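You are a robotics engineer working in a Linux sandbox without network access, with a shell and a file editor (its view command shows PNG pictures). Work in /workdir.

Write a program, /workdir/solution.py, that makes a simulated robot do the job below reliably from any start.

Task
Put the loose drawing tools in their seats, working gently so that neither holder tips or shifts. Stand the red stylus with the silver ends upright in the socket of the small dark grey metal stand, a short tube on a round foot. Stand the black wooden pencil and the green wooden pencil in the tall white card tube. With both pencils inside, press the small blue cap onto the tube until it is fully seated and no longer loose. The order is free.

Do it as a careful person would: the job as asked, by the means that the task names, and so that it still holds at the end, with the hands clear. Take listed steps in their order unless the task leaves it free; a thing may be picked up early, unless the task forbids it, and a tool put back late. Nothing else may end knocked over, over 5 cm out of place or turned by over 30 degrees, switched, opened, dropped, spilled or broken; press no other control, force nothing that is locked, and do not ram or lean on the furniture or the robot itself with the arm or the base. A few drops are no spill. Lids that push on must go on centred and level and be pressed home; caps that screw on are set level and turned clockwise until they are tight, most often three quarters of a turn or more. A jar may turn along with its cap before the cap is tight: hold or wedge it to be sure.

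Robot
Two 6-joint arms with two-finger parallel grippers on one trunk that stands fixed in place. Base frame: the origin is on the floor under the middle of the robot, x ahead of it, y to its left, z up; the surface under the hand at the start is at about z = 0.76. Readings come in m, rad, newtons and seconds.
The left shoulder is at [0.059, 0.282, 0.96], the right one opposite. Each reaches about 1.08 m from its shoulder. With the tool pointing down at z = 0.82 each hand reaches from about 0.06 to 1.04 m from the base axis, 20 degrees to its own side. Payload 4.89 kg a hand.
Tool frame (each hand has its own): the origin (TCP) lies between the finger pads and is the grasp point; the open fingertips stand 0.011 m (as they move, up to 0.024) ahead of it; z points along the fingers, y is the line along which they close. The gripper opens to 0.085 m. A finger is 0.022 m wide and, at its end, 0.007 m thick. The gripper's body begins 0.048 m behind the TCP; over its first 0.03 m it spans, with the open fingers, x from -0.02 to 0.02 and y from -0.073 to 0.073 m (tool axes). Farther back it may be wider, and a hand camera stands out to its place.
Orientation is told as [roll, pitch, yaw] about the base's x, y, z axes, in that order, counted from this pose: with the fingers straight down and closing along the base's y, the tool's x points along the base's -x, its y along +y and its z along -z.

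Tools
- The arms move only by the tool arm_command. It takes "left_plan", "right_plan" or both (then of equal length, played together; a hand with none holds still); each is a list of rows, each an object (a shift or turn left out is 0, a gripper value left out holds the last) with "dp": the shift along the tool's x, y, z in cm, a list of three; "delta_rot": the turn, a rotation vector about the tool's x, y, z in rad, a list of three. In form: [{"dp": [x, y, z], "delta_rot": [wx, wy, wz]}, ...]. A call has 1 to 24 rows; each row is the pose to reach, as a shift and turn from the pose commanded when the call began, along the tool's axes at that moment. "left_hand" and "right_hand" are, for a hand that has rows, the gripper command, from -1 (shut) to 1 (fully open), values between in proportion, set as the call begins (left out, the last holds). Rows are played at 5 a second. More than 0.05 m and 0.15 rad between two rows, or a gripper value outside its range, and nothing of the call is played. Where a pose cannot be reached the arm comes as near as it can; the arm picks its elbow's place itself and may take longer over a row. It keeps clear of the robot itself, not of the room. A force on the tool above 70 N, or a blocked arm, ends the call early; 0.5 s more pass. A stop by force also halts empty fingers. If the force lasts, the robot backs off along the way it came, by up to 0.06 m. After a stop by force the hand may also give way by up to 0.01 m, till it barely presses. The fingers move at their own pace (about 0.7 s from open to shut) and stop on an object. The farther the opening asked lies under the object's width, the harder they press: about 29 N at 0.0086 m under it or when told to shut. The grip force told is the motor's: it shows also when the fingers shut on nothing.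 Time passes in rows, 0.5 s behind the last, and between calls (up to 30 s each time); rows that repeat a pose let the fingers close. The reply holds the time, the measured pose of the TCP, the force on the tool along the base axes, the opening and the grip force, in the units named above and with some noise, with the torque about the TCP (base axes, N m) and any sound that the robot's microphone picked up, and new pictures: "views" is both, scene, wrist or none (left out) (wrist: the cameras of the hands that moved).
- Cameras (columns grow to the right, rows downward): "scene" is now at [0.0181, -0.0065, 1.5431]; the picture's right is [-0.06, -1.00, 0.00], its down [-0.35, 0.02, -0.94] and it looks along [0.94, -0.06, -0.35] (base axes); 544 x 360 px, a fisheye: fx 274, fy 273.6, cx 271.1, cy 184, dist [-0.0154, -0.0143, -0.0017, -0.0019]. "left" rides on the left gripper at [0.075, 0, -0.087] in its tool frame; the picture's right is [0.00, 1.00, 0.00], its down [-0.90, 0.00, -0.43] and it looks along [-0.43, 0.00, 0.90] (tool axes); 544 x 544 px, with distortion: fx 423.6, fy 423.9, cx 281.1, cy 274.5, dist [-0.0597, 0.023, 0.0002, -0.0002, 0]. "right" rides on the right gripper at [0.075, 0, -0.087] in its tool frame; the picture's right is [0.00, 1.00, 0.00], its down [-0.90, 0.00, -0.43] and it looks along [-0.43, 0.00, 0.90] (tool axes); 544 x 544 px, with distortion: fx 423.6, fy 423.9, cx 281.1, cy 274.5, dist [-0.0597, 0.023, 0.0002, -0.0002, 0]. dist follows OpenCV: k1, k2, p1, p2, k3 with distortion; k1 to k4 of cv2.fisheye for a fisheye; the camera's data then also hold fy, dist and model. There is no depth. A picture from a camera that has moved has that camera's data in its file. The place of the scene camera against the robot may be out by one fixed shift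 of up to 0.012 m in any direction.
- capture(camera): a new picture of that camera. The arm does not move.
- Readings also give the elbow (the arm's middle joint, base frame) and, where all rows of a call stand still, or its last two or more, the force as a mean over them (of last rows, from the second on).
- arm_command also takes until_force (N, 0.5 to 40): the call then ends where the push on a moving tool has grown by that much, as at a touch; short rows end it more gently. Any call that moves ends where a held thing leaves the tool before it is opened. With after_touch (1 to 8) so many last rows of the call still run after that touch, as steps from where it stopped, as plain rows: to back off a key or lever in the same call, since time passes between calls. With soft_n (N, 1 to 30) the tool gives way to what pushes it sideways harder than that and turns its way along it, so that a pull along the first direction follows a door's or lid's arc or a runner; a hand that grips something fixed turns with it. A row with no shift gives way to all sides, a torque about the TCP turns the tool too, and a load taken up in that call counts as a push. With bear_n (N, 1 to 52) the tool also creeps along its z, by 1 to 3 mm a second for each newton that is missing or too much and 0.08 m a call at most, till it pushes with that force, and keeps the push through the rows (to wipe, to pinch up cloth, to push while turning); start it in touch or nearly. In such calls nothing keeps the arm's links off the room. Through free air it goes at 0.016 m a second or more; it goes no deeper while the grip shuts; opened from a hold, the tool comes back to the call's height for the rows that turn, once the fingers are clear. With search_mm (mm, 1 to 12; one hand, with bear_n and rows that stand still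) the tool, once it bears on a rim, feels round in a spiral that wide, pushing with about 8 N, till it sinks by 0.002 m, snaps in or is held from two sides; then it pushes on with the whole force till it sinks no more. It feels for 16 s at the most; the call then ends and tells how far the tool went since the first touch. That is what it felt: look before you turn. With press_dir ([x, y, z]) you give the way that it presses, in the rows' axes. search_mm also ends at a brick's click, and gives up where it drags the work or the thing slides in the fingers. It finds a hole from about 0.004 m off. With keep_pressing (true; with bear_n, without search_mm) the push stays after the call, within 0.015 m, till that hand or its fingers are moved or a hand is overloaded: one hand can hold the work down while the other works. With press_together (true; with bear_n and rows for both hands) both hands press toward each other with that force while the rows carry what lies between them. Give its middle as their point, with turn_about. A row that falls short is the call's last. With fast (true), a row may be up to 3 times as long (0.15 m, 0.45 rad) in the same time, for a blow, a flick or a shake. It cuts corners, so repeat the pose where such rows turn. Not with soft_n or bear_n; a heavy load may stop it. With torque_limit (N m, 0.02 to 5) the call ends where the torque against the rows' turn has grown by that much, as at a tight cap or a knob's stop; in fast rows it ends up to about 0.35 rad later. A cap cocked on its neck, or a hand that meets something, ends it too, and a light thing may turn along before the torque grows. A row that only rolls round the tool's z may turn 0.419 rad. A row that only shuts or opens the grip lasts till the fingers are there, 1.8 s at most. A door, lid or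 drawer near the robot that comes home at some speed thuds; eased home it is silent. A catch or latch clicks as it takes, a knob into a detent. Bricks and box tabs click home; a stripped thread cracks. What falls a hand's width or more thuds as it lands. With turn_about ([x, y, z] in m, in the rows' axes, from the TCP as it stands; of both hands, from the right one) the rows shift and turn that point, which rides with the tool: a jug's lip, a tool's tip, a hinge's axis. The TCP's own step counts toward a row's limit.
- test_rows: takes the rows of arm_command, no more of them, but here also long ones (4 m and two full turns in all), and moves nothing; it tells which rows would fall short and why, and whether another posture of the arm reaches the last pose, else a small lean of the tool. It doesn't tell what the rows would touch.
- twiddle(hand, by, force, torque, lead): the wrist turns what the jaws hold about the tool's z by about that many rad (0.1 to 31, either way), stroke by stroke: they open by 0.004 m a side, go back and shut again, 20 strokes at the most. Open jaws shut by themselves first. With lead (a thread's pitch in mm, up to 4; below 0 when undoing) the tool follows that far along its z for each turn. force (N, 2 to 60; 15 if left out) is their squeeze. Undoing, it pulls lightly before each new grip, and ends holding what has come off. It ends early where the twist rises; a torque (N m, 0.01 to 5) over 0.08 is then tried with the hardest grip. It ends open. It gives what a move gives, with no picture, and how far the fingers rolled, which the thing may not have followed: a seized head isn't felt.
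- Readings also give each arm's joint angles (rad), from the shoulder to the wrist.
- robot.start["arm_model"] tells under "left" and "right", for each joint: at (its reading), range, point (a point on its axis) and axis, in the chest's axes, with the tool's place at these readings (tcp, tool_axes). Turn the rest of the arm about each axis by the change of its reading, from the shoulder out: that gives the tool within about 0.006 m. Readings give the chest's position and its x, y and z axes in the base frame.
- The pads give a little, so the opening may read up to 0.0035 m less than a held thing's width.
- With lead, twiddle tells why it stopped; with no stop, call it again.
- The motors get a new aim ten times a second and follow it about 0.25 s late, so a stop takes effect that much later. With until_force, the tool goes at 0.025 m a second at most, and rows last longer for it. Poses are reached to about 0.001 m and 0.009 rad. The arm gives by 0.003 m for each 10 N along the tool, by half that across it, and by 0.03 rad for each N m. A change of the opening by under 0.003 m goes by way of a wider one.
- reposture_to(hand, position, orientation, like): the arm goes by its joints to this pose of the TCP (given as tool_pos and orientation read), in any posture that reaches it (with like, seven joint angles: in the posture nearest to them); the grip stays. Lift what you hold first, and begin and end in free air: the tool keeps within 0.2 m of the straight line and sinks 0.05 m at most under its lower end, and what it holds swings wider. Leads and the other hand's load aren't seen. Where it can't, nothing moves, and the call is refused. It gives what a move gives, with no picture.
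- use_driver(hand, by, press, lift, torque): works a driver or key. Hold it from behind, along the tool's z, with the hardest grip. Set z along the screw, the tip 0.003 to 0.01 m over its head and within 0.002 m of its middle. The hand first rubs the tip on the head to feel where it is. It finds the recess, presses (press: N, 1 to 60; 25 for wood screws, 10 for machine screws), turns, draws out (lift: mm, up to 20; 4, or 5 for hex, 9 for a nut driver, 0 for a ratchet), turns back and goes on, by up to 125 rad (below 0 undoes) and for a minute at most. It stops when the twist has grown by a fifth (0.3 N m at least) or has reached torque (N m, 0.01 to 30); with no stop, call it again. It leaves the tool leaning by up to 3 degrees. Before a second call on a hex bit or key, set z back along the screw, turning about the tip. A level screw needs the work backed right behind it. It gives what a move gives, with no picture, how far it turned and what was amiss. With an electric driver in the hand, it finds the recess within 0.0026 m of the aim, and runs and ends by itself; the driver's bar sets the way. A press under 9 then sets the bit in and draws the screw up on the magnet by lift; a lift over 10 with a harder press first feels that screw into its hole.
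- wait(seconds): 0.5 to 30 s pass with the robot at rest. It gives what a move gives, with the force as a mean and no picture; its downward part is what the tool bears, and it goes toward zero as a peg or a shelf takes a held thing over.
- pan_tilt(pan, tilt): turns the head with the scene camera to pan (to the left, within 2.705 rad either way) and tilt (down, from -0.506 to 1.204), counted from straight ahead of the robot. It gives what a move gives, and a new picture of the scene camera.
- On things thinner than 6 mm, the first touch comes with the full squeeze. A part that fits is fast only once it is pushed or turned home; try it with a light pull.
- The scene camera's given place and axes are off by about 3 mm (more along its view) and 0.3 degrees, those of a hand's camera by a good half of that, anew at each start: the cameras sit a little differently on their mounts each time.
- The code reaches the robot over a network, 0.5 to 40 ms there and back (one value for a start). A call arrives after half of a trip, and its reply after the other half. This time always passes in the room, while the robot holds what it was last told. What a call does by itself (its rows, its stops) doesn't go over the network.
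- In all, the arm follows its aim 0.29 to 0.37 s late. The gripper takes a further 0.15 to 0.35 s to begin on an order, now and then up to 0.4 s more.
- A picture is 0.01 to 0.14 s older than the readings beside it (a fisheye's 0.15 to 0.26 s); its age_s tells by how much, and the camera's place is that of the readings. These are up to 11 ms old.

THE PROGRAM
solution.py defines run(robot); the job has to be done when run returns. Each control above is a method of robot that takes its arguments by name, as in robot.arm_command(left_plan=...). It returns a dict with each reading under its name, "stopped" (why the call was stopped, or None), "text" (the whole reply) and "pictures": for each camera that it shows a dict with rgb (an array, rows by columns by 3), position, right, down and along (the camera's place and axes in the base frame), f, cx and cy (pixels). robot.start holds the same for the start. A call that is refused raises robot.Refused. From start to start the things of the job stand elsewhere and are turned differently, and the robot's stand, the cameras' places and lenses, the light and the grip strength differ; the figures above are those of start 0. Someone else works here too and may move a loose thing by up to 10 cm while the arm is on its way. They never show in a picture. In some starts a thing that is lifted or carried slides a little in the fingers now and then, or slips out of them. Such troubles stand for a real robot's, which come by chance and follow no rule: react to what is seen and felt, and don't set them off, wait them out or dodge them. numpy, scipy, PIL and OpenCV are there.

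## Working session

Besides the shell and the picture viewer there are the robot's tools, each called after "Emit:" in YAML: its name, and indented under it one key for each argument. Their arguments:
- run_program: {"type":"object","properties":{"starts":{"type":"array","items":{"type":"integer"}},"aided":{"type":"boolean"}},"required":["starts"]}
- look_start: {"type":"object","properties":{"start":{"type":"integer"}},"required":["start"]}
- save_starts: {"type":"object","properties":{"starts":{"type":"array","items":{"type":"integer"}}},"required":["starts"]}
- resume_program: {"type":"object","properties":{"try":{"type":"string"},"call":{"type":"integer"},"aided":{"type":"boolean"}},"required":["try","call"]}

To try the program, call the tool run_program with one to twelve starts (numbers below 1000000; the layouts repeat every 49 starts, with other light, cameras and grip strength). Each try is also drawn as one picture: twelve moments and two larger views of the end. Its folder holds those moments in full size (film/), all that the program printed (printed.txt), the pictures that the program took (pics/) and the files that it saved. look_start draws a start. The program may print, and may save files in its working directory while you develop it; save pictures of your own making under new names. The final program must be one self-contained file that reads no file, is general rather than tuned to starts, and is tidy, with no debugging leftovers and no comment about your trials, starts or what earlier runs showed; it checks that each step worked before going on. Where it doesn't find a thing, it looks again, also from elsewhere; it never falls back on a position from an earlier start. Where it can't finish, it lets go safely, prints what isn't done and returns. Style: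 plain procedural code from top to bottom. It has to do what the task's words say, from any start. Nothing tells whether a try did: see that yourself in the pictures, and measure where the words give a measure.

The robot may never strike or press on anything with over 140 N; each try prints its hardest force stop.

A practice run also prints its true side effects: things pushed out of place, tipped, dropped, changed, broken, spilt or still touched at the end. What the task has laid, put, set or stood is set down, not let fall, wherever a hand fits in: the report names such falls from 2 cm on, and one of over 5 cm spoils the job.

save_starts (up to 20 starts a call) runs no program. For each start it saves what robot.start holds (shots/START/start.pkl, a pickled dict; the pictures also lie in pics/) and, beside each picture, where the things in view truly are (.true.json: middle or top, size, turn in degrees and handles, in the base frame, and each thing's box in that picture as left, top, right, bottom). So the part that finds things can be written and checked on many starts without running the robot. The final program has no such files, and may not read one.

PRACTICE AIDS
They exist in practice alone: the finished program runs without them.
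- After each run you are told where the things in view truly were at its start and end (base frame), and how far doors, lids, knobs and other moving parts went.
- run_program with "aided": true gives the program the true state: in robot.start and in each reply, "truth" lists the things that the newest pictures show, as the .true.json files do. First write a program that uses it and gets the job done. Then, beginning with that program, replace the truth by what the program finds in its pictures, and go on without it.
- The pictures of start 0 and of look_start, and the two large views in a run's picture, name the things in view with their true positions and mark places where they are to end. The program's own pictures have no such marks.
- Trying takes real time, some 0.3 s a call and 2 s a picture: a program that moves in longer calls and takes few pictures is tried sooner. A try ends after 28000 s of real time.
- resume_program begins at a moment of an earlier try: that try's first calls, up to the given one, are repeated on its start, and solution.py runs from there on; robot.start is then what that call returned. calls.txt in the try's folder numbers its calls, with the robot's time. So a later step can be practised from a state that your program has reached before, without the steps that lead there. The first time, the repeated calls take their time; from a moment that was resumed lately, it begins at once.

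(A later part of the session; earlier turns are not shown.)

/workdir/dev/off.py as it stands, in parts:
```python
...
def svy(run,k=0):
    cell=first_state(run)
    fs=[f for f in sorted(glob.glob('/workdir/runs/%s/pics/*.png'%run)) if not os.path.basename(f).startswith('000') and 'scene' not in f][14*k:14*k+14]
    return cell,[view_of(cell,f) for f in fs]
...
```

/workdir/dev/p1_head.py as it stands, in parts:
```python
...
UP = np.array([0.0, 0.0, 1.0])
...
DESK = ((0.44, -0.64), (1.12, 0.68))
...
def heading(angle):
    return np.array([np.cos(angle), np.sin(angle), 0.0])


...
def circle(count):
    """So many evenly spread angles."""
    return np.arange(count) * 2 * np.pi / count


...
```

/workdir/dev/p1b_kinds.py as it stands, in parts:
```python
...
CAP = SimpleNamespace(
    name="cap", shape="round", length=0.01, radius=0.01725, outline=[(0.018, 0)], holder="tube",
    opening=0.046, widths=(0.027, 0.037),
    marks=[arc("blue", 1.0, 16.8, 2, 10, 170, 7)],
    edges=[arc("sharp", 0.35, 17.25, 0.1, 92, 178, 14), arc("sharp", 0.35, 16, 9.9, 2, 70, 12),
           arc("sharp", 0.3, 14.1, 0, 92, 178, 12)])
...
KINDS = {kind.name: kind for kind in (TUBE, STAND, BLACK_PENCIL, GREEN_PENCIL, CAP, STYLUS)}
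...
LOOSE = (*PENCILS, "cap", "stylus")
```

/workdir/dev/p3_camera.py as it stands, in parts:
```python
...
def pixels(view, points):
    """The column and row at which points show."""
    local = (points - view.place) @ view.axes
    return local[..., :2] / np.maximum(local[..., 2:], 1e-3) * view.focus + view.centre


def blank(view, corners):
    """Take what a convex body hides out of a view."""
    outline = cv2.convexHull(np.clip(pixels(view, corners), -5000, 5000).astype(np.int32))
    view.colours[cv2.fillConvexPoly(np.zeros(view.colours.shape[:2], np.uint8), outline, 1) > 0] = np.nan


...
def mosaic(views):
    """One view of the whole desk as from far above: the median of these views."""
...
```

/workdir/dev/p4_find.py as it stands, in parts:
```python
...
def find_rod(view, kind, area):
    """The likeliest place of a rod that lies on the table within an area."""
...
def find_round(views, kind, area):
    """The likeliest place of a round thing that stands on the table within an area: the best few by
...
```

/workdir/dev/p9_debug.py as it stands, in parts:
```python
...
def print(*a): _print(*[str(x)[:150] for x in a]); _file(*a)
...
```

```bash
cd /workdir/dev && cat p6_plan.py p7_job.py
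```

```text
# ---------------------------------------------------------------- planning

def effort(cell, hand, poses, opening, load, meets):
    """The cost of a straight move through these poses, the first of them in free air; infinite
    where the arm can't make it or would touch something."""
    q = postures(hand, poses)
    if q is None:
        return np.inf
    gap = min(clearance(cell, hand, q, opening, load, meets).min(), clearance(cell, hand, q[0], opening, load)[0] - 0.008)
    return np.inf if gap < 0.003 else 3 * strain(q) + 100 * max(0.02 - gap, 0)


def rod_grasp(rod, from_tip, tilt, spin, yaw=0.0):
    spot = (rod.point - from_tip * rod.axis) * [1, 1, 0] + (TABLE + 0.0009) * UP
    return fingertips_at(spot, tool_axes(bearing(rod.axis) + yaw, np.radians(tilt), spin), 2 * rod.kind.radius)


def seating_grasps(thing):
    """Grasps (cost, pose) from which a thing can go into its holder. A pencil is taken by the eraser,
    so that it can be lowered deep into the tube; the cap by the flange, with its plug free."""
    if thing.kind is CAP:
        return [(cost, fingertips_at(thing.point - back * heading(azimuth) - depth * UP,
                                     tool_axes(azimuth, np.radians(tilt), spin), 2 * CAP.radius))
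                for azimuth in circle(18) for cost, tilt, spin, back, depth in CAP_GRASPS]
    from_tip, tilt = (0.066, 45) if thing.kind is STYLUS else (0.167, 0)
    return [(10 * abs(yaw), rod_grasp(thing, from_tip, tilt, np.pi, yaw)) for yaw in (0, 0.13, -0.13)]


def carrying_grasps(rod):
    """Grasps (cost, pose) anywhere along a rod, only good for moving it on the table."""
    return [(abs(tilt) / 30 + 4 * abs(share - 0.5) + 4 * abs(yaw), rod_grasp(rod, share * rod.kind.length, tilt, spin, yaw))
            for share, tilt, spin, yaw in product((0.52, 0.33, 0.68, 0.17, 0.9), (0, 20, -20, 40, -40, 55, -55),
                                                  (0, np.pi), (0, 0.45, -0.45))]


def grips(cell, name, thing, grasps):
    """Those of these grasps that a hand can make, the best first."""
    found = []
    for hand, (cost, pose) in product(SIDE, grasps):
        cost += effort(cell, hand, [shifted(pose, HOVER * UP), pose], thing.kind.opening, None, [name])
        if cost < np.inf:
            found.append(SimpleNamespace(hand=hand, pose=pose, load=in_tool(pose, thing), cost=cost))
    return sorted(found, key=lambda grip: grip.cost)


def between_pads(load):
    """A load as the closing pads leave it: in the plane between them."""
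    return make_thing(load.kind, load.point * [1, 0, 1], unit(load.axis * [1, 0, 1]))


def cap_pose(load, axes, rim, low, aside, height, tilt):
    """The tool pose with the cap dipped toward a direction and the middle of its underside so far
    that way from the middle of the tube's rim and so high over it."""
    axes = turn(np.radians(tilt) * np.cross(UP, low)) @ turn_between(axes @ load.axis, UP) @ axes
    return rim + aside * low + height * UP - axes @ points_along(load, 2)[1], axes


def seat_poses(load, holder, axes):
    """The tool's poses, near these axes, over a holder and down in it."""
    if load.kind is CAP:
        axes = turn_between(axes @ load.axis, UP) @ axes
        low = unit(axes[:, 0] * [1, 1, 0]) * (-1 if axes[2, 0] > 0.17 else 1)
        return [cap_pose(load, axes, holder.point, low, *step) for step in ((-0.025, 0.05, 0), (0, 0.004, 25), (0, 0, 0))]
    over = placing(load, axes, holder.point + (0.018 if load.kind is STYLUS else 0.03) * UP, -UP)
    pads = np.array([(x, 0, z) for x in (PAD_HALF_WIDTH, -PAD_HALF_WIDTH) for z in (finger_reach(0), -0.012)])
    pad_room = (over[0] + pads @ over[1].T)[:, 2].min() - holder.point[2] - 0.002
    tip_room = carried(over, load).point[2] - holder.point[2] + holder.kind.depth + 0.003
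    return [over, shifted(over, -min(pad_room, tip_room) * UP)]


def plan_seat(cell, name, hand, load):
    """The best way to bring a load to its holder: (cost, poses). A rod is best turned so that the
    other hand can see it from the side."""
    holder, upright = cell.things[load.kind.holder], UP if load.kind is CAP else -UP
    level = turn_between(TOOL_DOWN @ load.axis, upright) @ TOOL_DOWN
    sight = unit((holder.point - arm_base(OTHER[hand])) * [1, 1, 0])
    best = np.inf, None
    for azimuth in circle(24):
        poses = seat_poses(load, holder, turn(azimuth * UP) @ level)
        cost = effort(cell, hand, poses, 2 * load.kind.radius + 0.01, load, [name, load.kind.holder])
        if cost < np.inf:
            cost += 0.3 * np.linalg.norm(solve_arm(hand, poses[0])[3:] - [1.8, 1.57, 0])
            cost += 0 if load.kind is CAP else 1.5 * (1 - abs(poses[0][1][:, 1] @ sight))
            best = min(best, (cost, poses), key=lambda option: option[0])
    return best


def plan_press(cell, spot):
    """A hand and its pose with an edge of the shut fingertips at a spot in the tube's mouth."""
    best = np.inf, None, None
    for hand, azimuth, tilt, spin in product(SIDE, circle(12), np.radians([30, 42]), (0, np.pi)):
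        pose = fingertips_at(spot, tool_axes(azimuth, tilt, spin), 0)
        cost = effort(cell, hand, [shifted(pose, HOVER * UP), pose], 0, None, ["tube"])
        if cost < np.inf:
            cost += 4 * tilt + 0.3 * np.linalg.norm(solve_arm(hand, pose) - joints_of(cell, hand))
            best = min(best, (cost, hand, pose), key=lambda option: option[0])
    if best[0] == np.inf:
        raise Trouble("no hand can press on the cap")
    return best[1:]


def direct_grip(cell, name, thing, costs):
    """The best grip by which one hand can both take a thing from this pose and seat it, or None.
    The cost of seating is kept in `costs` for each hand and way of holding."""
    options = grips(cell, name, thing, seating_grasps(thing))
    for grip in options:
        load = between_pads(grip.load)
        way = grip.hand, round(load.axis[0], 1)
        if way not in costs:
            costs[way] = plan_seat(cell, name, grip.hand, load)[0]
        grip.cost += costs[way]
    return min((grip for grip in options if grip.cost < np.inf), key=lambda grip: grip.cost, default=None)


def free_places(cell, name):
    """Poses in which a thing could lie on the desk, the roomiest first."""
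    kind, places = KINDS[name], []
    others = [thing for other, thing in cell.things.items() if other != name]
    area = (cell.desk_edge + 0.06, -0.45), (0.92, 0.5)
    for middle in level_grid(area, TABLE + kind.radius, 0.05).reshape(-1, 3):
        if kind is CAP:
            things = [make_thing(kind, middle * [1, 1, 0] + (TABLE + kind.length) * UP, UP)]
        else:
            things = [make_thing(kind, middle + kind.length / 2 * heading(a), heading(a)) for a in circle(8)]
        for thing in things:
            points = points_along(thing, 5)
            room = np.min([distance_to_clutter(cell, points), points[:, 0] - cell.desk_edge]
                          + [distance_to(other, points) - 0.04 * (other.kind is TUBE) for other in others])
            if room > 0.035:
                places.append((np.linalg.norm(middle[:2] - [0.7, 0]) - 4 * min(room, 0.09), thing))
    return [thing for _, thing in sorted(places, key=lambda place: place[0])]


def laying_pose(cell, hand, axes, load, place):
    """The cost and the tool pose of laying a load at a place, from these axes turned about the vertical."""
    swings = circle(8) if place.kind is CAP else [bearing(place.axis) - bearing(axes @ load.axis)]
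    poses = [placing(load, turn(swing * UP) @ axes, place.point, place.axis) for swing in swings]
    costs = [effort(cell, hand, [shifted(pose, HOVER * UP), pose], load.kind.opening, load, [load.kind.name])
             for pose in poses]
    return min(costs), poses[np.argmin(costs)]


def plan_putting_down(cell, hand):
    """A tool pose that lays what a hand holds on a free part of the desk, or else back where it came from."""
    load = cell.load[hand]
    for limit, place in product((1, np.inf), free_places(cell, load.kind.name)):
        cost, pose = laying_pose(cell, hand, cell.grip.pose[1], load, place)
        if cost < limit and route(cell, hand, solve_arm(hand, shifted(pose, HOVER * UP)), load.kind.opening) is not None:
            return pose
    return cell.grip.pose


def plan_turning(cell, cap):
    """A flat grip on an upturned cap, and a tool pose that leans the other way and holds the cap just
    over the table, so far round that it tips onto its plug."""
    spot = cap.point - 0.008 * UP
    grasps = [(0, fingertips_at(spot + 0.003 * heading(azimuth), tool_axes(azimuth, np.radians(60), np.pi),
                                2 * CAP.radius)) for azimuth in circle(18)]
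    leaning = [tool_axes(azimuth, np.radians(54)) for azimuth in circle(12)]
    for place, grip in product(free_places(cell, "cap")[:20], grips(cell, "cap", cap, grasps)[:4]):
        poses = [(place.point + 0.024 * UP - axes @ middle_of(grip.load), axes) for axes in leaning]
        costs = [effort(cell, grip.hand, [shifted(pose, HOVER * UP), pose], CAP.opening, grip.load, ["cap"])
                 for pose in poses]
        if min(costs) < np.inf:
            return grip, poses[np.argmin(costs)]
    raise Trouble("no hand can turn the cap over")


def plan_laying(cell, name, options, costs):
    """One of these grips and a tool pose that lays the thing where it can be taken for seating."""
    found = []
    for place in free_places(cell, name):
        onward = direct_grip(cell, name, place, costs)
        for grip in options if onward else []:
            cost, pose = laying_pose(cell, grip.hand, grip.pose[1], grip.load, place)
            if cost < np.inf:
                found.append((cost + grip.cost + onward.cost + 0.02 * len(found), grip, pose))
                break
        if len(found) == 12:
            break
    return min(found, key=lambda option: option[0])[1:] if found else (None, None)


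def plan_fetching(cell, thing):
    """A grip on a thing and, unless it can go straight to its holder so, a tool pose that lays it down
    anew. Where there is none, the desk's other things are taken to be low."""
    name, costs = thing.kind.name, {}
    for cell.clutter_height in (CLUTTER_HEIGHT, 0.015):
        grip = direct_grip(cell, name, thing, costs)
        if grip is not None:
            return grip, None
        grasps = seating_grasps(thing) if thing.kind is CAP else carrying_grasps(thing)
        grip, pose = plan_laying(cell, name, grips(cell, name, thing, grasps)[:6], costs)
        if grip is not None:
            return grip, pose
        costs.clear()
    note(cell, name, None)
    raise Trouble(f"no hand can take the {name} from where it lies")


# ---------------------------------------------------------------- handling

def holds(cell, hand, kind):
    return kind.widths[0] < opening_of(cell, hand) < kind.widths[1]


def check_hold(cell, name, hand):
    if not holds(cell, hand, KINDS[name]):
        raise Trouble(f"the fingers stand {1000 * opening_of(cell, hand):.1f} mm apart: they don't hold the {name}")


def pick(cell, name, grip):
    """Look at a thing once more from just above, feel for the table beside it, grasp it and lift it."""
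    hand, kind, expected = grip.hand, KINDS[name], cell.things[name]
    travel(cell, hand, shifted(grip.pose, HOVER * UP), kind.opening)
    thing = find([take_view(cell, hand)], kind, around(middle_of(expected), 0.05), least=0.35)
    note(cell, name, None)
    if thing is None or np.abs(points_along(thing, 2) - points_along(expected, 2)).max() > 0.008:
        raise Trouble(f"the {name} isn't where it was seen before")
    pose = placing(grip.load, grip.pose[1], thing.point, thing.axis)
    over = shifted(pose, 0.012 * UP)
    glide(cell, hand, over, 0.012)
    trim(cell, hand, over, finger_reach(0) * UP, [0.001, 0.001, 0.003])
    touch_table(cell, hand)
    if kind is CAP:
        glide(cell, hand, shifted(cell.aim[hand], (pose[0] - pose_of(cell, hand)[0]) * UP), 0.003)
        trim(cell, hand, pose, finger_reach(0) * UP, [0.0015, 0.0015, 0.0006])
    set_fingers(cell, hand, 0)
    check_hold(cell, name, hand)
    grip.pose = pose_of(cell, hand)
    grip.load = between_pads(in_tool(grip.pose, thing))
    cell.load[hand], cell.grip = grip.load, grip
    glide(cell, hand, shifted(cell.aim[hand], HOVER * UP), 0.012)
    check_hold(cell, name, hand)


def fingertip_height(cell, hand):
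    place, axes = pose_of(cell, hand)
    return place[2] + finger_reach(opening_of(cell, hand)) * axes[2, 2] - PAD_HALF_WIDTH * abs(axes[2, 0])


def touch_table(cell, hand):
    """Lower the fingertips gently to the table, and correct the arm's height by where they meet it."""
    stopped = glide(cell, hand, shifted(cell.aim[hand], (TABLE - 0.007 - fingertip_height(cell, hand)) * UP), 0.0012,
                    until_force=TOUCH)
    error = TABLE - fingertip_height(cell, hand)
    if not stopped or abs(error) > 0.0048:
        raise Trouble(f"the fingertips came to rest {-1000 * error:.0f} mm over the table")
    cell.mounts[hand] = cell.mounts[hand] + error * np.array([0, 0, 1, 0, 0, 0, 0, 0, 1])
    cell.aim[hand] = shifted(cell.aim[hand], error * UP)


def lay_down(cell, name, hand, pose):
    """Lower what a hand holds to the table, let go and rise."""
    travel(cell, hand, shifted(pose, HOVER * UP))
    check_hold(cell, name, hand)
    if not glide(cell, hand, shifted(pose, 0.012 * UP), 0.005, until_force=TOUCH):
        glide(cell, hand, pose, 0.0015, until_force=TOUCH)
    cell.last_seen[name] = middle_of(carried(pose, cell.load[hand]))
    let_go(cell, hand, KINDS[name].opening, HOVER * UP)


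def let_go(cell, hand, opening, away):
    cell.load[hand] = None
    set_fingers(cell, hand, opening)
    glide(cell, hand, shifted(cell.aim[hand], away), 0.012)


def fetch(cell, name):
    """Pick a thing up so that it can be seated, and return the hand. It is first laid down anew where no
    hand can do both, and turned over if it is the cap and the fingers find its plug on top."""
    upturned = False
    for _ in range(4):
        thing = seek(cell, name)
        seek(cell, thing.kind.holder)
        grip, pose = (plan_turning if upturned else plan_fetching)(cell, thing)
        pick(cell, name, grip)
        upturned = name == "cap" and not upturned and opening_of(cell, grip.hand) < FLANGE_WIDTH
        if pose is None and not upturned:
            return grip.hand
        lay_down(cell, name, grip.hand, pose or plan_putting_down(cell, grip.hand))
    raise Trouble(f"the {name} still lies so that no hand can seat it")


def free_hands(cell):
    """After trouble: raise the hands, and lay down what one of them still holds."""
    for hand in SIDE:
        load = cell.load[hand]
        if load is not None and not holds(cell, hand, load.kind):
            cell.last_seen[load.kind.name] = middle_of(carried(pose_of(cell, hand), load))
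            cell.load[hand] = load = None
        if clearance(cell, hand, joints_of(cell, hand), opening_of(cell, hand), load)[0] < 0.008:
            if load is None and cell.reply[hand + "_grip_force"] > TOUCH:
                set_fingers(cell, hand, min(opening_of(cell, hand) + 0.012, FULL_OPENING))
            glide(cell, hand, shifted(cell.aim[hand], 0.05 * UP), 0.012, until_force=2 * TOUCH)
        if load is not None:
            lay_down(cell, load.kind.name, hand, plan_putting_down(cell, hand))


def bring_over(cell, name, hand):
    """Carry a load to its holder. Returns the tool's axes there."""
    cost, poses = plan_seat(cell, name, hand, cell.load[hand])
    if poses is None:
        raise Trouble(f"the {hand} hand can't bring the {name} to its holder as it holds it")
    travel(cell, hand, poses[0])
    check_hold(cell, name, hand)
    return poses


def measure(cell, name, hand):
    """Measure a load that hangs over its holder, and the holder, with both cameras. Where both show
    the holder's mouth, the other hand's view is shifted to agree on it."""
    load, pose = cell.load[hand], pose_of(cell, hand)
    kind, target = load.kind, carried(pose, load).point + (-0.025 if load.kind is CAP else load.kind.length / 4) * UP
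    for view in looks(cell, target, max(0.15 + 0.85 * kind.length, 0.22), (55, 45, 65), [OTHER[hand]], pose[1][:, 1]):
        check_hold(cell, name, hand)
        own, holder = take_view(cell, hand), see_holder(cell, kind.holder, view)
        if holder is None:
            continue
        mouth = fit_mouth(own, holder)
        if mouth.score > 0.2:
            view.place = view.place + mouth.point - fit_mouth(view, holder).point
            note(cell, kind.holder, mouth)
        held = (fit_held_cap if kind is CAP else fit_held_rod)(own, view, pose, load)
        if held.score > 0.22:
            cell.load[hand] = in_tool(pose, held)
            return
    raise Trouble(f"no view from the side shows both the {name} and its holder")


def aim_in_tube(cell, tries):
    """Where in the tube's mouth a pencil is to go: beside the line that one inside may lean along."""
    if not cell.erasers:
        return np.zeros(3)
    return 0.008 * heading(bearing(cell.erasers[0]) + (1.85, -1.85, np.pi)[tries % 3])


def seat_rod(cell, name, hand):
    """Carry a rod to its holder, measure how it hangs, and lower it in."""
    kind = KINDS[name]
    bring_over(cell, name, hand)
    for tries in range(5):
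        measure(cell, name, hand)
        load, holder = cell.load[hand], cell.things[kind.holder]
        offset = aim_in_tube(cell, tries) if kind.holder == "tube" else np.zeros(3)
        over, down = (shifted(pose, offset) for pose in seat_poses(load, holder, pose_of(cell, hand)[1]))
        drop = carried(down, load).point[2] - holder.point[2] + holder.kind.depth
        if drop > (0.008 if kind is STYLUS else 0.047):
            raise Trouble(f"the {name} has slid too far in the fingers")
        way = postures(hand, [cell.aim[hand], over, down])
        if way is None or pose_gap(over, cell.aim[hand]) > 0.03:
            bring_over(cell, name, hand)
            continue
        if arm_gap(cell, hand, way, kind.opening, load).min() < 0.03:
            park(cell, OTHER[hand])
        glide(cell, hand, over, 0.006)
        trim(cell, hand, over, load.point, [0.0008, 0.0008, 0.002])
        check_hold(cell, name, hand)
        start, cell.last_seen[name] = cell.aim[hand], holder.point
        glide(cell, hand, trimmed(cell, hand, over, down), 0.005, until_force=TOUCH)
        if pose_of(cell, hand)[0][2] < down[0][2] + 0.006 or not holds(cell, hand, kind):
            let_go(cell, hand, 0.026, -0.06 * down[1][:, 2] if kind is STYLUS else 0.06 * UP)
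            return
        print(f"The {name} met something on its way in.")
        glide(cell, hand, start, 0.012)
    raise Trouble(f"the {name} doesn't go into the {kind.holder}")


def seat_cap(cell, name, hand):
    """Carry the cap to the tube, measure how it is held, and set it into the tube's mouth."""
    nominal = cell.load[hand]
    for _ in range(5):
        poses = bring_over(cell, name, hand)
        measure(cell, name, hand)
        rim = cell.things["tube"].point
        if angle_between(cell.load[hand].axis, nominal.axis) > np.radians(15):
            raise Trouble("the cap has turned too far in the fingers")
        if np.linalg.norm(rim - points_along(carried(poses[2], cell.load[hand]), 2)[1]) > 0.02:
            continue
        park(cell, OTHER[hand])
        if insert_cap(cell, hand, rim, poses[2][1], unit((poses[2][0] - poses[0][0]) * [1, 1, 0])):
            return
        print("The cap met the tube's rim.")
    raise Trouble("the cap doesn't go into the tube's mouth")


def insert_cap(cell, hand, rim, axes, low):
    """Dip one edge of the cap's plug into the tube, draw it to the wall, level it and let go.
    Returns False, with the cap still held, if the edge didn't get in."""
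    load = cell.load[hand]
    high, dipped, *steps = (cap_pose(load, axes, rim, low, *step) for step in CAP_WAY)
    glide(cell, hand, high, 0.008)
    trim(cell, hand, high, load.point, 0.0008)
    check_hold(cell, "cap", hand)
    cell.last_seen["cap"] = rim
    if glide(cell, hand, trimmed(cell, hand, high, dipped), 0.002, until_force=TOUCH) and holds(cell, hand, CAP):
        glide(cell, hand, shifted(cell.aim[hand], 0.03 * UP), 0.004)
        return False
    trim(cell, hand, dipped, load.point, 0.0008)
    way = [cell.aim[hand]] + [trimmed(cell, hand, dipped, step) for step in steps]
    play(cell, hand, paced(way, 0.0014), until_force=PLUG_FORCE)
    let_go(cell, hand, CAP.opening, 0.03 * UP)
    return True


def press_cap(cell, offset, most):
    """Press on the cap with shut fingers, a millimetre at a time, until it snaps or the force is reached."""
    hand, pose = plan_press(cell, cell.things["tube"].point + [*offset, 0])
    over = shifted(pose, 0.016 * UP)
    travel(cell, hand, shifted(pose, 0.045 * UP), 0)
    set_fingers(cell, hand, 0)
    glide(cell, hand, over, 0.008)
    trim(cell, hand, over, finger_reach(0) * UP, 0.001)
    start = cell.aim[hand]
    glide(cell, hand, shifted(start, -0.02 * UP), 0.001, until_force=TOUCH)
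    for _ in range(24):
        if cell.snapped or cell.reply[hand + "_force"][2] > most:
            break
        play(cell, hand, [shifted(cell.aim[hand], -0.001 * UP)] * 2)
    glide(cell, hand, start, 0.003)
    glide(cell, hand, shifted(start, 0.04 * UP))


# ---------------------------------------------------------------- the job

def attempt(step, *arguments):
    """Do a step and return what it returns; after trouble, say what it was and return None."""
    try:
        return step(*arguments)
    except (Trouble, arguments[0].robot.Refused) as trouble:
        print(f"Trouble: {trouble}.")
        return None


def lies_in_holder(cell, name):
    """Whether a thing that isn't known to lie on the desk shows in its seat."""
    if name in cell.things:
        return False
    holder = seek(cell, KINDS[name].holder)
    if np.linalg.norm((cell.last_seen.get(name, holder.point) - holder.point)[:2]) > 0.06:
        return False
    return {"cap": cap_is_on, "stylus": stylus_stands}.get(name, pencil_is_in)(cell, name)


def put_in_place(cell, name):
    """Fetch a thing and seat it, and begin again after any trouble, until a look shows it seated."""
    for tries in range(ATTEMPTS + 1):
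        attempt(free_hands, cell)
        if any(load is not None for load in cell.load.values()):
            continue
        if attempt(lies_in_holder, cell, name):
            cell.seated.add(name)
            return
        hand = attempt(fetch, cell, name) if tries < ATTEMPTS else None
        if hand is not None:
            attempt(seat_cap if name == "cap" else seat_rod, cell, name, hand)


def press_home(cell):
    """Press on the cap that lies in the tube's mouth; it stays among the seated things only if it snaps in."""
    for offset, most in PRESSES:
        if cell.snapped:
            return
        attempt(press_cap, cell, offset, most)
        attempt(free_hands, cell)
        if not attempt(cap_is_on, cell, "cap"):
            cell.snapped = False
            break
    if not cell.snapped:
        cell.seated.remove("cap")


def withdraw(cell, hand):
    """Take a hand out of the way. What it couldn't lay down elsewhere is first lowered where it is."""
    if cell.load[hand] is not None:
        down = (TABLE - fingertip_height(cell, hand)) * UP
        glide(cell, hand, shifted(cell.aim[hand], down), 0.005, until_force=TOUCH)
        let_go(cell, hand, cell.load[hand].kind.opening, HOVER * UP)
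    park(cell, hand)


def run(robot):
    cell = SimpleNamespace(
        robot=robot, reply=robot.start, load=dict.fromkeys(SIDE), grip=None, things={}, last_seen={}, seated=set(),
        erasers=[], snapped=False, surveys=0, mounts=dict.fromkeys(SIDE, np.zeros(9)), wood=dict.fromkeys(SIDE, 0),
        room=np.zeros((1, 1)), clutter_height=TUBE.length, desk_edge=DESK[0][0])
    cell.aim = {hand: pose_of(cell, hand) for hand in SIDE}
    attempt(survey, cell)
    for name in LOOSE * ROUNDS:
        if name not in cell.seated and (name != "cap" or cell.seated.issuperset(PENCILS)):
            put_in_place(cell, name)
            if name == "cap" and name in cell.seated:
                press_home(cell)
    for hand in SIDE:
        attempt(withdraw, cell, hand)
    left_over = [name for name in LOOSE if name not in cell.seated]
    print("Not seated: " + ", ".join(left_over) + "." if left_over else "All four things are seated.")
```

```bash
cd /workdir/dev && cat p9_debug.py off.py L.sh exp.sh build.sh ed.py; ls ../runs | tail -30; df -h /workdir | tail -1
```

```text
# ================================================================ development only
import time as _time, pickle as _pickle, traceback as _tb
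np.set_printoptions(precision=4, suppress=True, linewidth=200)
_S = SimpleNamespace(cell=None, n=0, truth=[], k=0)
_print = print
def _file(*a, name="log.txt"):
    with open(name, "a") as f: _print(*a, file=f)
def print(*a): _print(*[str(x)[:150] for x in a]); _file(*a)
def _log(*a): _file("[%d t=%.0f]" % (_S.n, _S.cell.reply.get("time", 0) if _S.cell else 0), *a)
def _th(t): return "None" if t is None else "pt %s ax %s sc %.2f" % (t.point, np.round(t.axis, 3), t.score)
def _kind(k): return next(n for n, v in KINDS.items() if v is k)
class _Proxy:
    def __init__(s, r): s.r, s.start, s.Refused = r, r.start, r.Refused
    def __getattr__(s, name):
        f = getattr(s.r, name)
        def call(**kw):
            _S.n += 1
            out = f(**kw)
            if out.get("truth"): _S.truth = out["truth"]
            if name == "arm_command" and (out["stopped"] or out.get("heard")):
                h = "left" if "left_plan" in kw else "right"
                _log("   stop:", out["stopped"], "| heard:", out.get("heard"), h, out[h + "_tool_pos"], "F", out[h + "_force"], "w", out[h + "_grip_width"])
            return out
        return call
def _truth(*names):
    tr = _S.truth.get("things", []) if isinstance(_S.truth, dict) else _S.truth
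    for t in tr:
        if t["name"] in names and "centre" in t:
            _file("        truth", t["name"], t["centre"], "yaw", t["yaw"], "tilt", t.get("tilt"), t.get("foot_top_z"))
_TN = {"tube": "card tube", "stand": "stylus stand", "black pencil": "drawing pencil", "green pencil": "drawing pencil", "cap": "blue cap", "stylus": "stylus"}
def _wrap(name, before=None, after=None):
    f = globals()[name]
    def g(*a, **k):
        if a and isinstance(a[0], SimpleNamespace) and hasattr(a[0], "robot"): _S.cell = a[0]
        if before: before(*a, **k)
        t0 = _time.process_time()
        r = f(*a, **k)
        if after: after(r, _time.process_time() - t0, *a, **k)
        return r
    globals()[name] = g
def _show(c): return np.clip(np.nan_to_num(np.exp(c + np.log([178, 100, 38])) - 8), 0, 255).astype(np.uint8)[..., ::-1].copy()
def _crop(view, thing, probes, half, size=400):
    mid = thing.point - thing.axis * min(thing.kind.length / 2, 0.01 if thing.kind.shape == "round" else 1)
    c = pixels(view, mid); r = max(half * view.focus[0] / np.linalg.norm(view.place - mid), 20); zoom = size / (2 * r)
    M = np.array([[zoom, 0, size / 2 - zoom * c[0]], [0, zoom, size / 2 - zoom * c[1]]])
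    im = cv2.warpAffine(_show(view.colours), M, (size, size), flags=cv2.INTER_CUBIC)
    a = unit(np.cross(thing.axis, view.place - thing.point + 1e-6)); F = np.array([a, np.cross(a, thing.axis), -thing.axis])
    for n, w, e, o in probes:
        for m in (1, -1):
            for p in pixels(view, thing.point + (e * [m, 1, 1]) @ F):
                p = M @ [*p, 1]
                if np.abs(p).max() < 5000: cv2.circle(im, tuple(np.round(p * 4).astype(int).tolist()), 4, (0, 255, 0), -1, cv2.LINE_AA, 2)
    return im
def _save(tag, ims):
    _S.k += 1
    for im in ims: cv2.putText(im, "%d %s" % (_S.n, tag), (4, 16), 0, 0.55, (255, 255, 255), 2)
    cv2.imwrite("dbg_%02d_%s.png" % (_S.k, tag), np.hstack(ims))
def _after_find(r, dt, views, kind, area, least=0.45):
    _log("  find", _kind(kind), _th(r), "mid", None if r is None else middle_of(r), "%.1fs" % dt)
    if len(views) == 1 and views[0].focus[0] < 1000: _truth(_TN[_kind(kind)])
_wrap("find", after=_after_find)
def _after_rod(r, dt, own, other, pose, load):
    l = in_tool(pose, r)
    _log("  held rod", _th(r), "mid", middle_of(r), "| load", l.point, np.round(l.axis, 3), "was", load.point, np.round(load.axis, 3), "%.1fs" % dt)
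    _truth(_TN[_kind(load.kind)])
    _save("rod", [_crop(v, r, r.kind.edges, 0.62 * r.kind.length) for v in (own, other)])
_wrap("fit_held_rod", after=_after_rod)
def _after_cap(r, dt, own, other, pose, load):
    l = in_tool(pose, r)
    _log("  held cap", _th(r), "| load", l.point, np.round(l.axis, 3), "was", load.point, np.round(load.axis, 3), "%.1fs" % dt); _truth("blue cap", "card tube")
    _save("cap", [_crop(v, r, CAP.edges, 0.035) for v in (own, other)])
_wrap("fit_held_cap", after=_after_cap)
_wrap("fit_mouth", after=lambda r, dt, view, holder: _log("  mouth", view.hand, _th(r)))
_wrap("touch_table", before=lambda cell, hand: setattr(_S, "z", cell.mounts[hand][8]),
      after=lambda r, dt, cell, hand: _log("  touch", hand, "z shift %.4f -> %.4f" % (_S.z, cell.mounts[hand][8]), "eye %.4f" % cell.mounts[hand][2]))
_wrap("press_cap", after=lambda r, dt, cell, offset, most: _log("  pressed", offset, most, cell.snapped))
class _P(_pickle.Pickler):
    def persistent_id(s, o):
        if isinstance(o, _Proxy): return "robot"
        return next((n for n, v in KINDS.items() if v is o), None) if isinstance(o, SimpleNamespace) else None
def _dump(name, obj):
    import gzip
    with gzip.open(name, "wb", compresslevel=1) as f: _P(f).dump(obj)
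def _undump(name, robot=None):
    import gzip
    u = _pickle.Unpickler(gzip.open(name)); u.persistent_load = lambda n: robot if n == "robot" else KINDS[n]
    return u.load()
def _state(tag, cell, *a):
    c = SimpleNamespace(**vars(cell)); c.reply = {k: v for k, v in cell.reply.items() if k != "pictures"}
    _dump("state_%d_%s.gz" % (_S.n, tag), (c, a))
def _resume(robot, name):
    cell, a = _undump(name, robot); cell.reply = robot.start; _S.cell = cell; cell.surveys = getattr(cell, "surveys", 1)
    return cell, a
def _case(tag, own, other, *a):
    vs = [SimpleNamespace(**{**vars(v), "colours": v.colours.astype(np.float16)}) for v in (own, other)]
    _dump("case_%d_%s.gz" % (_S.n, tag), (vs, a, _S.truth))
_wrap("insert_cap", before=lambda cell, *a: _state("insert", cell, *a))
_wrap("put_in_place", before=lambda cell, name, *a: _state(name.split()[0], cell))
_wrap("fit_held_rod", before=lambda *a: _case("rod", *a))
_wrap("fit_held_cap", before=lambda *a: _case("cap", *a))
def _after_play(r, dt, cell, hand, poses, opening=None, **k):
    p, a = pose_of(cell, hand); q, b = cell.aim[hand]
    _file(_S.n, hand, len(poses), "pos", p, "err", np.round(1000 * (p - q), 1), "rot %.3f" % Rotation.from_matrix(b.T @ a).magnitude(),
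          "F", cell.reply[hand + "_force"], "w", opening_of(cell, hand), "STOP" if r else "", _tb.extract_stack()[-3].name, name="moves.txt")
_wrap("play", after=_after_play)
def _after_er(r, dt, view, tube):
    _log("  erasers", np.round(r, 4).tolist(), "tube", _th(tube)); _save("erasers", [_crop(view, tube, TUBE.edges[:2], 0.035)])
_wrap("find_erasers", after=_after_er)
_wrap("pick", before=lambda cell, name, grip: _log("PICK", name, grip.hand, grip.pose[0], "z", np.round(grip.pose[1][:, 2], 2), "cost %.2f" % grip.cost),
      after=lambda r, dt, cell, name, grip: _log("  picked w=%.4f" % opening_of(cell, grip.hand), _th(grip.load)))
_wrap("lay_down", before=lambda cell, name, hand, pose: _log("LAY", name, hand, pose[0]))
_wrap("let_go", before=lambda cell, hand, *a: _log("  let go at", pose_of(cell, hand)[0], "F", cell.reply[hand + "_force"], "w", opening_of(cell, hand)))
_wrap("bring_over", after=lambda r, dt, cell, name, hand: _log("  over", r[0][0], "z", np.round(r[0][1][:, 2], 2), "w", opening_of(cell, hand)))
_wrap("seek", before=lambda cell, name: None if name in cell.things else _log("SEEK", name, cell.last_seen.get(name)))
_wrap("survey", before=lambda cell: _log("SURVEY"), after=lambda r, dt, cell: _log("  surveyed %.0fs cpu, edge %.3f" % (dt, cell.desk_edge), cell.mounts))
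def _after_map(r, dt, cell, desk):
    im = _show(desk.colours); im[cell.room == 0] = im[cell.room == 0] // 2 + np.uint8([0, 0, 120]); cv2.imwrite("dbg_map%d.png" % _S.n, im[::-1, ::-1])
_wrap("map_desk", after=_after_map)
for _n in ("pencil_is_in", "cap_is_on", "stylus_stands"):
    _wrap(_n, after=lambda r, dt, cell, name, _n=_n: (_log("CHECK", _n, name, r, _th(cell.things.get("tube" if name == "cap" else name))), name == "cap" and _truth("blue cap", "card tube")))
_wrap("park", before=lambda cell, hand: _log("  park", hand))
_run = run
def run(robot):
    try:
        _run(_Proxy(robot))
    except Exception:
        _print(_tb.format_exc()); _file(_tb.format_exc())
    _log("end")
import sys; sys.path.insert(0,'/workdir')
import subprocess; src=''.join(open('/workdir/dev/%s.py'%n).read() for n in 'p1_head p1b_kinds p3_camera p4_find p2_motion p5_look p6_plan p7_job p9_debug'.split())
import os; os.makedirs('/tmp/off',exist_ok=True); os.chdir('/tmp/off')
exec(compile(src,'sol','exec'))
undump=_undump; show=_show; crop=_crop; print=_print
def state(name):
    c,a=_undump('/workdir/runs/'+name); _S.cell=c; return c,a
def case(name):
    vs,a,tr=_undump(name if name[0]=='/' else '/workdir/runs/'+name)
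    for v in vs: v.colours=v.colours.astype(np.float32)
    return vs,a,(tr.get('things',[]) if isinstance(tr,dict) else tr)
import glob, json
def load_pic(path):
    d=json.load(open(path[:-4]+'.json')); d['rgb']=cv2.imread(path)[...,::-1].copy(); return d
def first_state(run):
    f=min(glob.glob('/workdir/runs/%s/state_*.gz'%run),key=lambda f:int(f.split('state_')[1].split('_')[0])); return state(f[14:])[0]
def view_of(cell,f,opening=0.085):
    h='left' if 'left' in os.path.basename(f) else 'right'
    return make_view(load_pic(f),h,opening,cell.mounts[h],cell.wood[h])
def svy(run,k=0):
    cell=first_state(run)
    fs=[f for f in sorted(glob.glob('/workdir/runs/%s/pics/*.png'%run)) if not os.path.basename(f).startswith('000') and 'scene' not in f][14*k:14*k+14]
    return cell,[view_of(cell,f) for f in fs]
def pic_at(run,n):
    caps=[int(l.split()[0]) for l in open('/workdir/runs/%s/calls.txt'%run) if 'capture' in l]
    fs=[f for f in sorted(glob.glob('/workdir/runs/%s/pics/*.png'%run)) if not os.path.basename(f).startswith('000')]
    return fs[caps.index(n)]
#!/bin/bash
# L.sh run [from-pattern] [lines]
f=/workdir/runs/$1/log.txt; [ -f $f ] || f=/workdir/runs/$1/printed.txt
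sed -e 's/stopped in row \([0-9]*\) ([a-z]* hand): the force on the tool changed by as much as was asked; the commanded pose now lies on the row.s line, as far along as the tool got/touch row \1/' -e 's/ \+/ /g' -e 's/ax \[0. 0. 1.\] //' $f | grep -v " park \|truth stylus \[1\.1" | awk -v p="${2:-.}" -v n=${3:-60} '$0~p{f=1} f&&c++<n'
#!/bin/bash
# exp.sh < body   : library + debug + an experiment's run
cd /workdir/dev; ./build.sh debug >/dev/null
cat >> ../solution.py <<'X'
def _see(cell, hand, *names):
    cell.robot.capture(camera=hand); tr = _S.truth.get("things", []) if isinstance(_S.truth, dict) else _S.truth
    _print("   ", [(x["name"][:4], x["centre"], x.get("tilt"), x.get("foot_top_z")) for x in tr if x["name"] in (names or ("blue cap", "card tube")) and "centre" in x])
def _begin(robot, name):
    cell, a = _resume(_Proxy(robot), "/workdir/runs/" + name)
    cell.aim = {hand: pose_of(cell, hand) for hand in SIDE}
    return cell, a
X
cat >> ../solution.py
python3 -c "import sys; sys.path.insert(0,'/workdir'); import solution"
#!/bin/bash
# build.sh [debug]
cd /workdir/dev
cat p1_head.py p1b_kinds.py p3_camera.py p4_find.py p2_motion.py p5_look.py p6_plan.py p7_job.py > ../solution.py
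[ -n "$1" ] && cat p9_$1.py >> ../solution.py
python3 -m py_compile ../solution.py && wc -l ../solution.py
def sub(p,old,new,count=1):
    p='/workdir/dev/'+p; s=open(p).read()
    assert old in s,(p,old)
    open(p,'w').write(s.replace(old,new,count))
def between(p,a,b,new):
    p='/workdir/dev/'+p; s=open(p).read(); i=s.index(a); j=s.index(b,i) if b else len(s)
    open(p,'w').write(s[:i]+new+s[j:])
017_start3
017_start5
017_start6
018_start0
019_start0
020_start0
021_start0
022_start0
023_start0
024_start0
024_start1
024_start2
024_start4
024_start7
024_start8
025_start0
026_start0
027_start0
028_start0
029_start0
030_start10
030_start11
030_start12
030_start13
030_start14
030_start15
030_start16
030_start17
030_start18
030_start9
/dev/vda        252G  2.4G   79G   3% /
```

```bash
cd /workdir/dev && cat > /tmp/t1.py <<'E'
exec(open('/workdir/dev/off.py').read())
import re,time
for run in ['030_start9','030_start10','030_start11','030_start12','030_start13','030_start14','030_start15','030_start16','030_start17','030_start18']:
    cell,views=svy(run)
    out=[]
    for name in ('tube','stand'):
        h=find_round(views,KINDS[name],DESK)
        out.append('%s %.2f %s'%(name,h.score,np.round(h.point[:2]-cell.things[name].point[:2],3) if name in cell.things else h.point))
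        for view,(radius,depth) in product(views,h.kind.outline):
            ring=h.point+(radius+0.002)*np.array([heading(a) for a in circle(12)])
            blank(view,np.vstack([ring-depth*UP,ring-h.kind.length*UP]))
    desk=mosaic(views)
    for name in LOOSE:
        t=find_rod(desk,KINDS[name],DESK) if name!='cap' else find_round([desk],CAP,DESK)
        out.append('%s %.2f %s'%(name[:5],t.score,np.round(1000*np.abs(t.point-cell.things[name].point).max()) if name in cell.things else t.point))
    # false cap
    cap=find_round([desk],CAP,DESK); c=pixels(desk,cap.point).astype(int); desk.colours[c[1]-30:c[1]+30,c[0]-30:c[0]+30]=0
    out.append('falsecap %.2f'%find_round([desk],CAP,DESK).score)
    print(run,' | '.join(out),flush=True)
E
time python3 /tmp/t1.py
```

```text
030_start9 tube 0.69 [0. 0.] | stand 0.71 [ 0. -0.] | black 0.74 0.0 | green 0.82 1.0 | cap 0.68 0.0 | stylu 0.83 0.0 | falsecap 0.18
030_start10 tube 0.49 [0. 0.] | stand 0.79 [0. 0.] | black 0.83 1.0 | green 0.91 1.0 | cap 0.69 0.0 | stylu 0.82 0.0 | falsecap 0.21
030_start11 tube 0.66 [-0.  0.] | stand 0.81 [0. 0.] | black 0.85 1.0 | green 0.79 1.0 | cap 0.70 0.0 | stylu 0.86 0.0 | falsecap 0.22
030_start12 tube 0.68 [0. 0.] | stand 0.83 [0. 0.] | black 0.79 0.0 | green 0.91 0.0 | cap 0.74 0.0 | stylu 0.84 0.0 | falsecap 0.18
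030_start13 tube 0.62 [-0. -0.] | stand 0.62 [-0. -0.] | black 0.86 1.0 | green 0.75 4.0 | cap 0.71 0.0 | stylu 0.82 0.0 | falsecap 0.18
030_start14 tube 0.64 [0. 0.] | stand 0.83 [0. 0.] | black 0.88 2.0 | green 0.90 1.0 | cap 0.73 0.0 | stylu 0.86 0.0 | falsecap 0.21
030_start15 tube 0.40 [ 0.9165 -0.1342  0.96  ] | stand 0.79 [0. 0.] | black 0.92 1.0 | green 0.91 0.0 | cap 0.70 0.0 | stylu 0.85 0.0 | falsecap 0.17
030_start16 tube 0.61 [0. 0.] | stand 0.80 [0. 0.] | black 0.82 1.0 | green 0.88 1.0 | cap 0.70 0.0 | stylu 0.80 0.0 | falsecap 0.20
030_start17 tube 0.68 [0. 0.] | stand 0.67 [0. 0.] | black 0.73 2.0 | green 0.79 2.0 | cap 0.73 0.0 | stylu 0.85 0.0 | falsecap 0.24
030_start18 tube 0.51 [-0.  0.] | stand 0.84 [0. 0.] | black 0.79 3.0 | green 0.80 1.0 | cap 0.67 2.0 | stylu 0.86 0.0 | falsecap 0.21
real	3m29.337s
user	3m20.160s
sys	0m16.062s
```

```bash
cd /workdir/dev && cat t_close.py; ./L.sh 030_start17 "PICK green" 40
```

```text
exec(open('/workdir/dev/off.py').read())
import re
rows=[]
for run in sys.argv[1:]:
    cell=first_state(run); L=open('/workdir/runs/%s/log.txt'%run).read().split('\n'); prev=None; out=[]
    for i,l in enumerate(L):
        m=re.match(r'\[(\d+) t=\d+\]\s+find (black pencil|green pencil|stylus|cap|tube|stand) ',l)
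        if 'PICK' in l or 'SEEK' in l or ' over ' in l: prev='PICK' if 'PICK' in l else 'SEEK' if 'SEEK' in l else 'over'
        if m and L[i+1].startswith('        truth'):
            name=m.group(2); kind=KINDS[name]; T=[]
            for t in L[i+1:i+4]:
                if not t.startswith('        truth'): break
                T.append(np.array(re.search(r'\[(.*?)\]',t).group(1).split(','),float))
            old=re.search(r'mid \[(.*?)\]',l); c=np.array(old.group(1).split(),float) if old else T[0]
            T=min(T,key=lambda t:np.linalg.norm(t-c))
            n=int(m.group(1)); n=n-1 if prev=='over' else n
            v=view_of(cell,pic_at(run,n),kind.opening if prev=='PICK' else 0.085)
            r=find([v],kind,around(T+0.003,0.05 if prev=='PICK' else 0.2),least=-1); d=1000*(middle_of(r)-T)
            e=(d@r.axis,d@np.cross(UP,r.axis)) if kind.shape=='rod' else d[:2]
            out.append('%s%s %.2f(%.0f,%.0f)'%('' if prev=='PICK' else '~',name[:3] if name!='stand' else 'STA',r.score,*e))
    print(run[4:],' '.join(out),flush=True)
[69 t=183] PICK green pencil left [1.005 0.1899 0.7872] z [ 0.27 -0.21 -0.94] cost 3.09
[72 t=192] find green pencil pt [1.0498 0.0975 0.764 ] ax [ 0.44 -0.898 0. ] sc 0.43 mid [1.0119 0.1748 0.764 ] 0.4s
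 truth drawing pencil [0.819, -0.338, 0.85] yaw 94.0 tilt 90 [0.764, 0.936]
 truth drawing pencil [1.005, 0.188, 0.764] yaw -64.0 tilt 0 [0.76, 0.768]
Trouble: the green pencil isn't where it was seen before.
[72 t=192] SEEK green pencil [1.0048 0.1881 0.764 ]
[74 t=196] find green pencil pt [1.0431 0.1116 0.764 ] ax [ 0.442 -0.897 0. ] sc 0.75 mid [1.0051 0.1887 0.764 ] 0.8s
 truth drawing pencil [0.819, -0.338, 0.85] yaw 94.0 tilt 90 [0.764, 0.936]
 truth drawing pencil [1.005, 0.188, 0.764] yaw -64.0 tilt 0 [0.76, 0.768]
[74 t=196] PICK green pencil left [1.0052 0.1905 0.7872] z [ 0.27 -0.21 -0.94] cost 3.10
[76 t=202] find green pencil pt [1.0492 0.0988 0.764 ] ax [ 0.441 -0.898 0. ] sc 0.47 mid [1.0113 0.176 0.764 ] 0.5s
 truth drawing pencil [0.819, -0.338, 0.85] yaw 94.0 tilt 90 [0.764, 0.936]
 truth drawing pencil [1.005, 0.188, 0.764] yaw -64.0 tilt 0 [0.76, 0.768]
Trouble: the green pencil isn't where it was seen before.
[76 t=202] SEEK green pencil [1.0051 0.1887 0.764 ]
[78 t=206] find green pencil pt [1.0431 0.1116 0.764 ] ax [ 0.442 -0.897 0. ] sc 0.74 mid [1.0051 0.1888 0.764 ] 1.1s
 truth drawing pencil [0.819, -0.338, 0.85] yaw 94.0 tilt 90 [0.764, 0.936]
 truth drawing pencil [1.005, 0.188, 0.764] yaw -64.0 tilt 0 [0.76, 0.768]
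[78 t=206] PICK green pencil left [1.0053 0.1906 0.7872] z [ 0.27 -0.21 -0.94] cost 3.10
[80 t=212] find green pencil pt [1.0493 0.099 0.764 ] ax [ 0.442 -0.897 0. ] sc 0.48 mid [1.0113 0.1761 0.764 ] 0.4s
 truth drawing pencil [0.819, -0.338, 0.85] yaw 94.0 tilt 90 [0.764, 0.936]
 truth drawing pencil [1.005, 0.188, 0.764] yaw -64.0 tilt 0 [0.76, 0.768]
Trouble: the green pencil isn't where it was seen before.
[80 t=212] SEEK green pencil [1.0051 0.1888 0.764 ]
[82 t=216] find green pencil pt [1.0431 0.1115 0.764 ] ax [ 0.441 -0.898 0. ] sc 0.75 mid [1.0052 0.1886 0.764 ] 0.9s
 truth drawing pencil [0.819, -0.338, 0.85] yaw 94.0 tilt 90 [0.764, 0.936]
 truth drawing pencil [1.005, 0.188, 0.764] yaw -64.0 tilt 0 [0.76, 0.768]
[82 t=216] PICK green pencil left [1.0053 0.1904 0.7872] z [ 0.27 -0.21 -0.94] cost 3.10
[84 t=222] find green pencil pt [1.05 0.0973 0.764 ] ax [ 0.44 -0.898 0. ] sc 0.42 mid [1.0121 0.1745 0.764 ] 0.4s
 truth drawing pencil [0.819, -0.338, 0.85] yaw 94.0 tilt 90 [0.764, 0.936]
 truth drawing pencil [1.005, 0.188, 0.764] yaw -64.0 tilt 0 [0.76, 0.768]
Trouble: the green pencil isn't where it was seen before.
[84 t=222] SEEK green pencil [1.0052 0.1886 0.764 ]
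[86 t=226] find green pencil pt [1.0431 0.1114 0.764 ] ax [ 0.44 -0.898 0. ] sc 0.74 mid [1.0052 0.1886 0.764 ] 1.0s
 truth drawing pencil [0.819, -0.338, 0.85] yaw 94.0 tilt 90 [0.764, 0.936]
 truth drawing pencil [1.005, 0.188, 0.764] yaw -64.0 tilt 0 [0.76, 0.768]
[86 t=226] PICK green pencil left [1.0054 0.1904 0.7872] z [ 0.27 -0.21 -0.94] cost 3.10
[88 t=232] find green pencil pt [1.0491 0.0991 0.764 ] ax [ 0.441 -0.897 0. ] sc 0.58 mid [1.0111 0.1763 0.764 ] 0.4s
 truth drawing pencil [0.819, -0.338, 0.85] yaw 94.0 tilt 90 [0.764, 0.936]
 truth drawing pencil [1.005, 0.188, 0.764] yaw -64.0 tilt 0 [0.76, 0.768]
```

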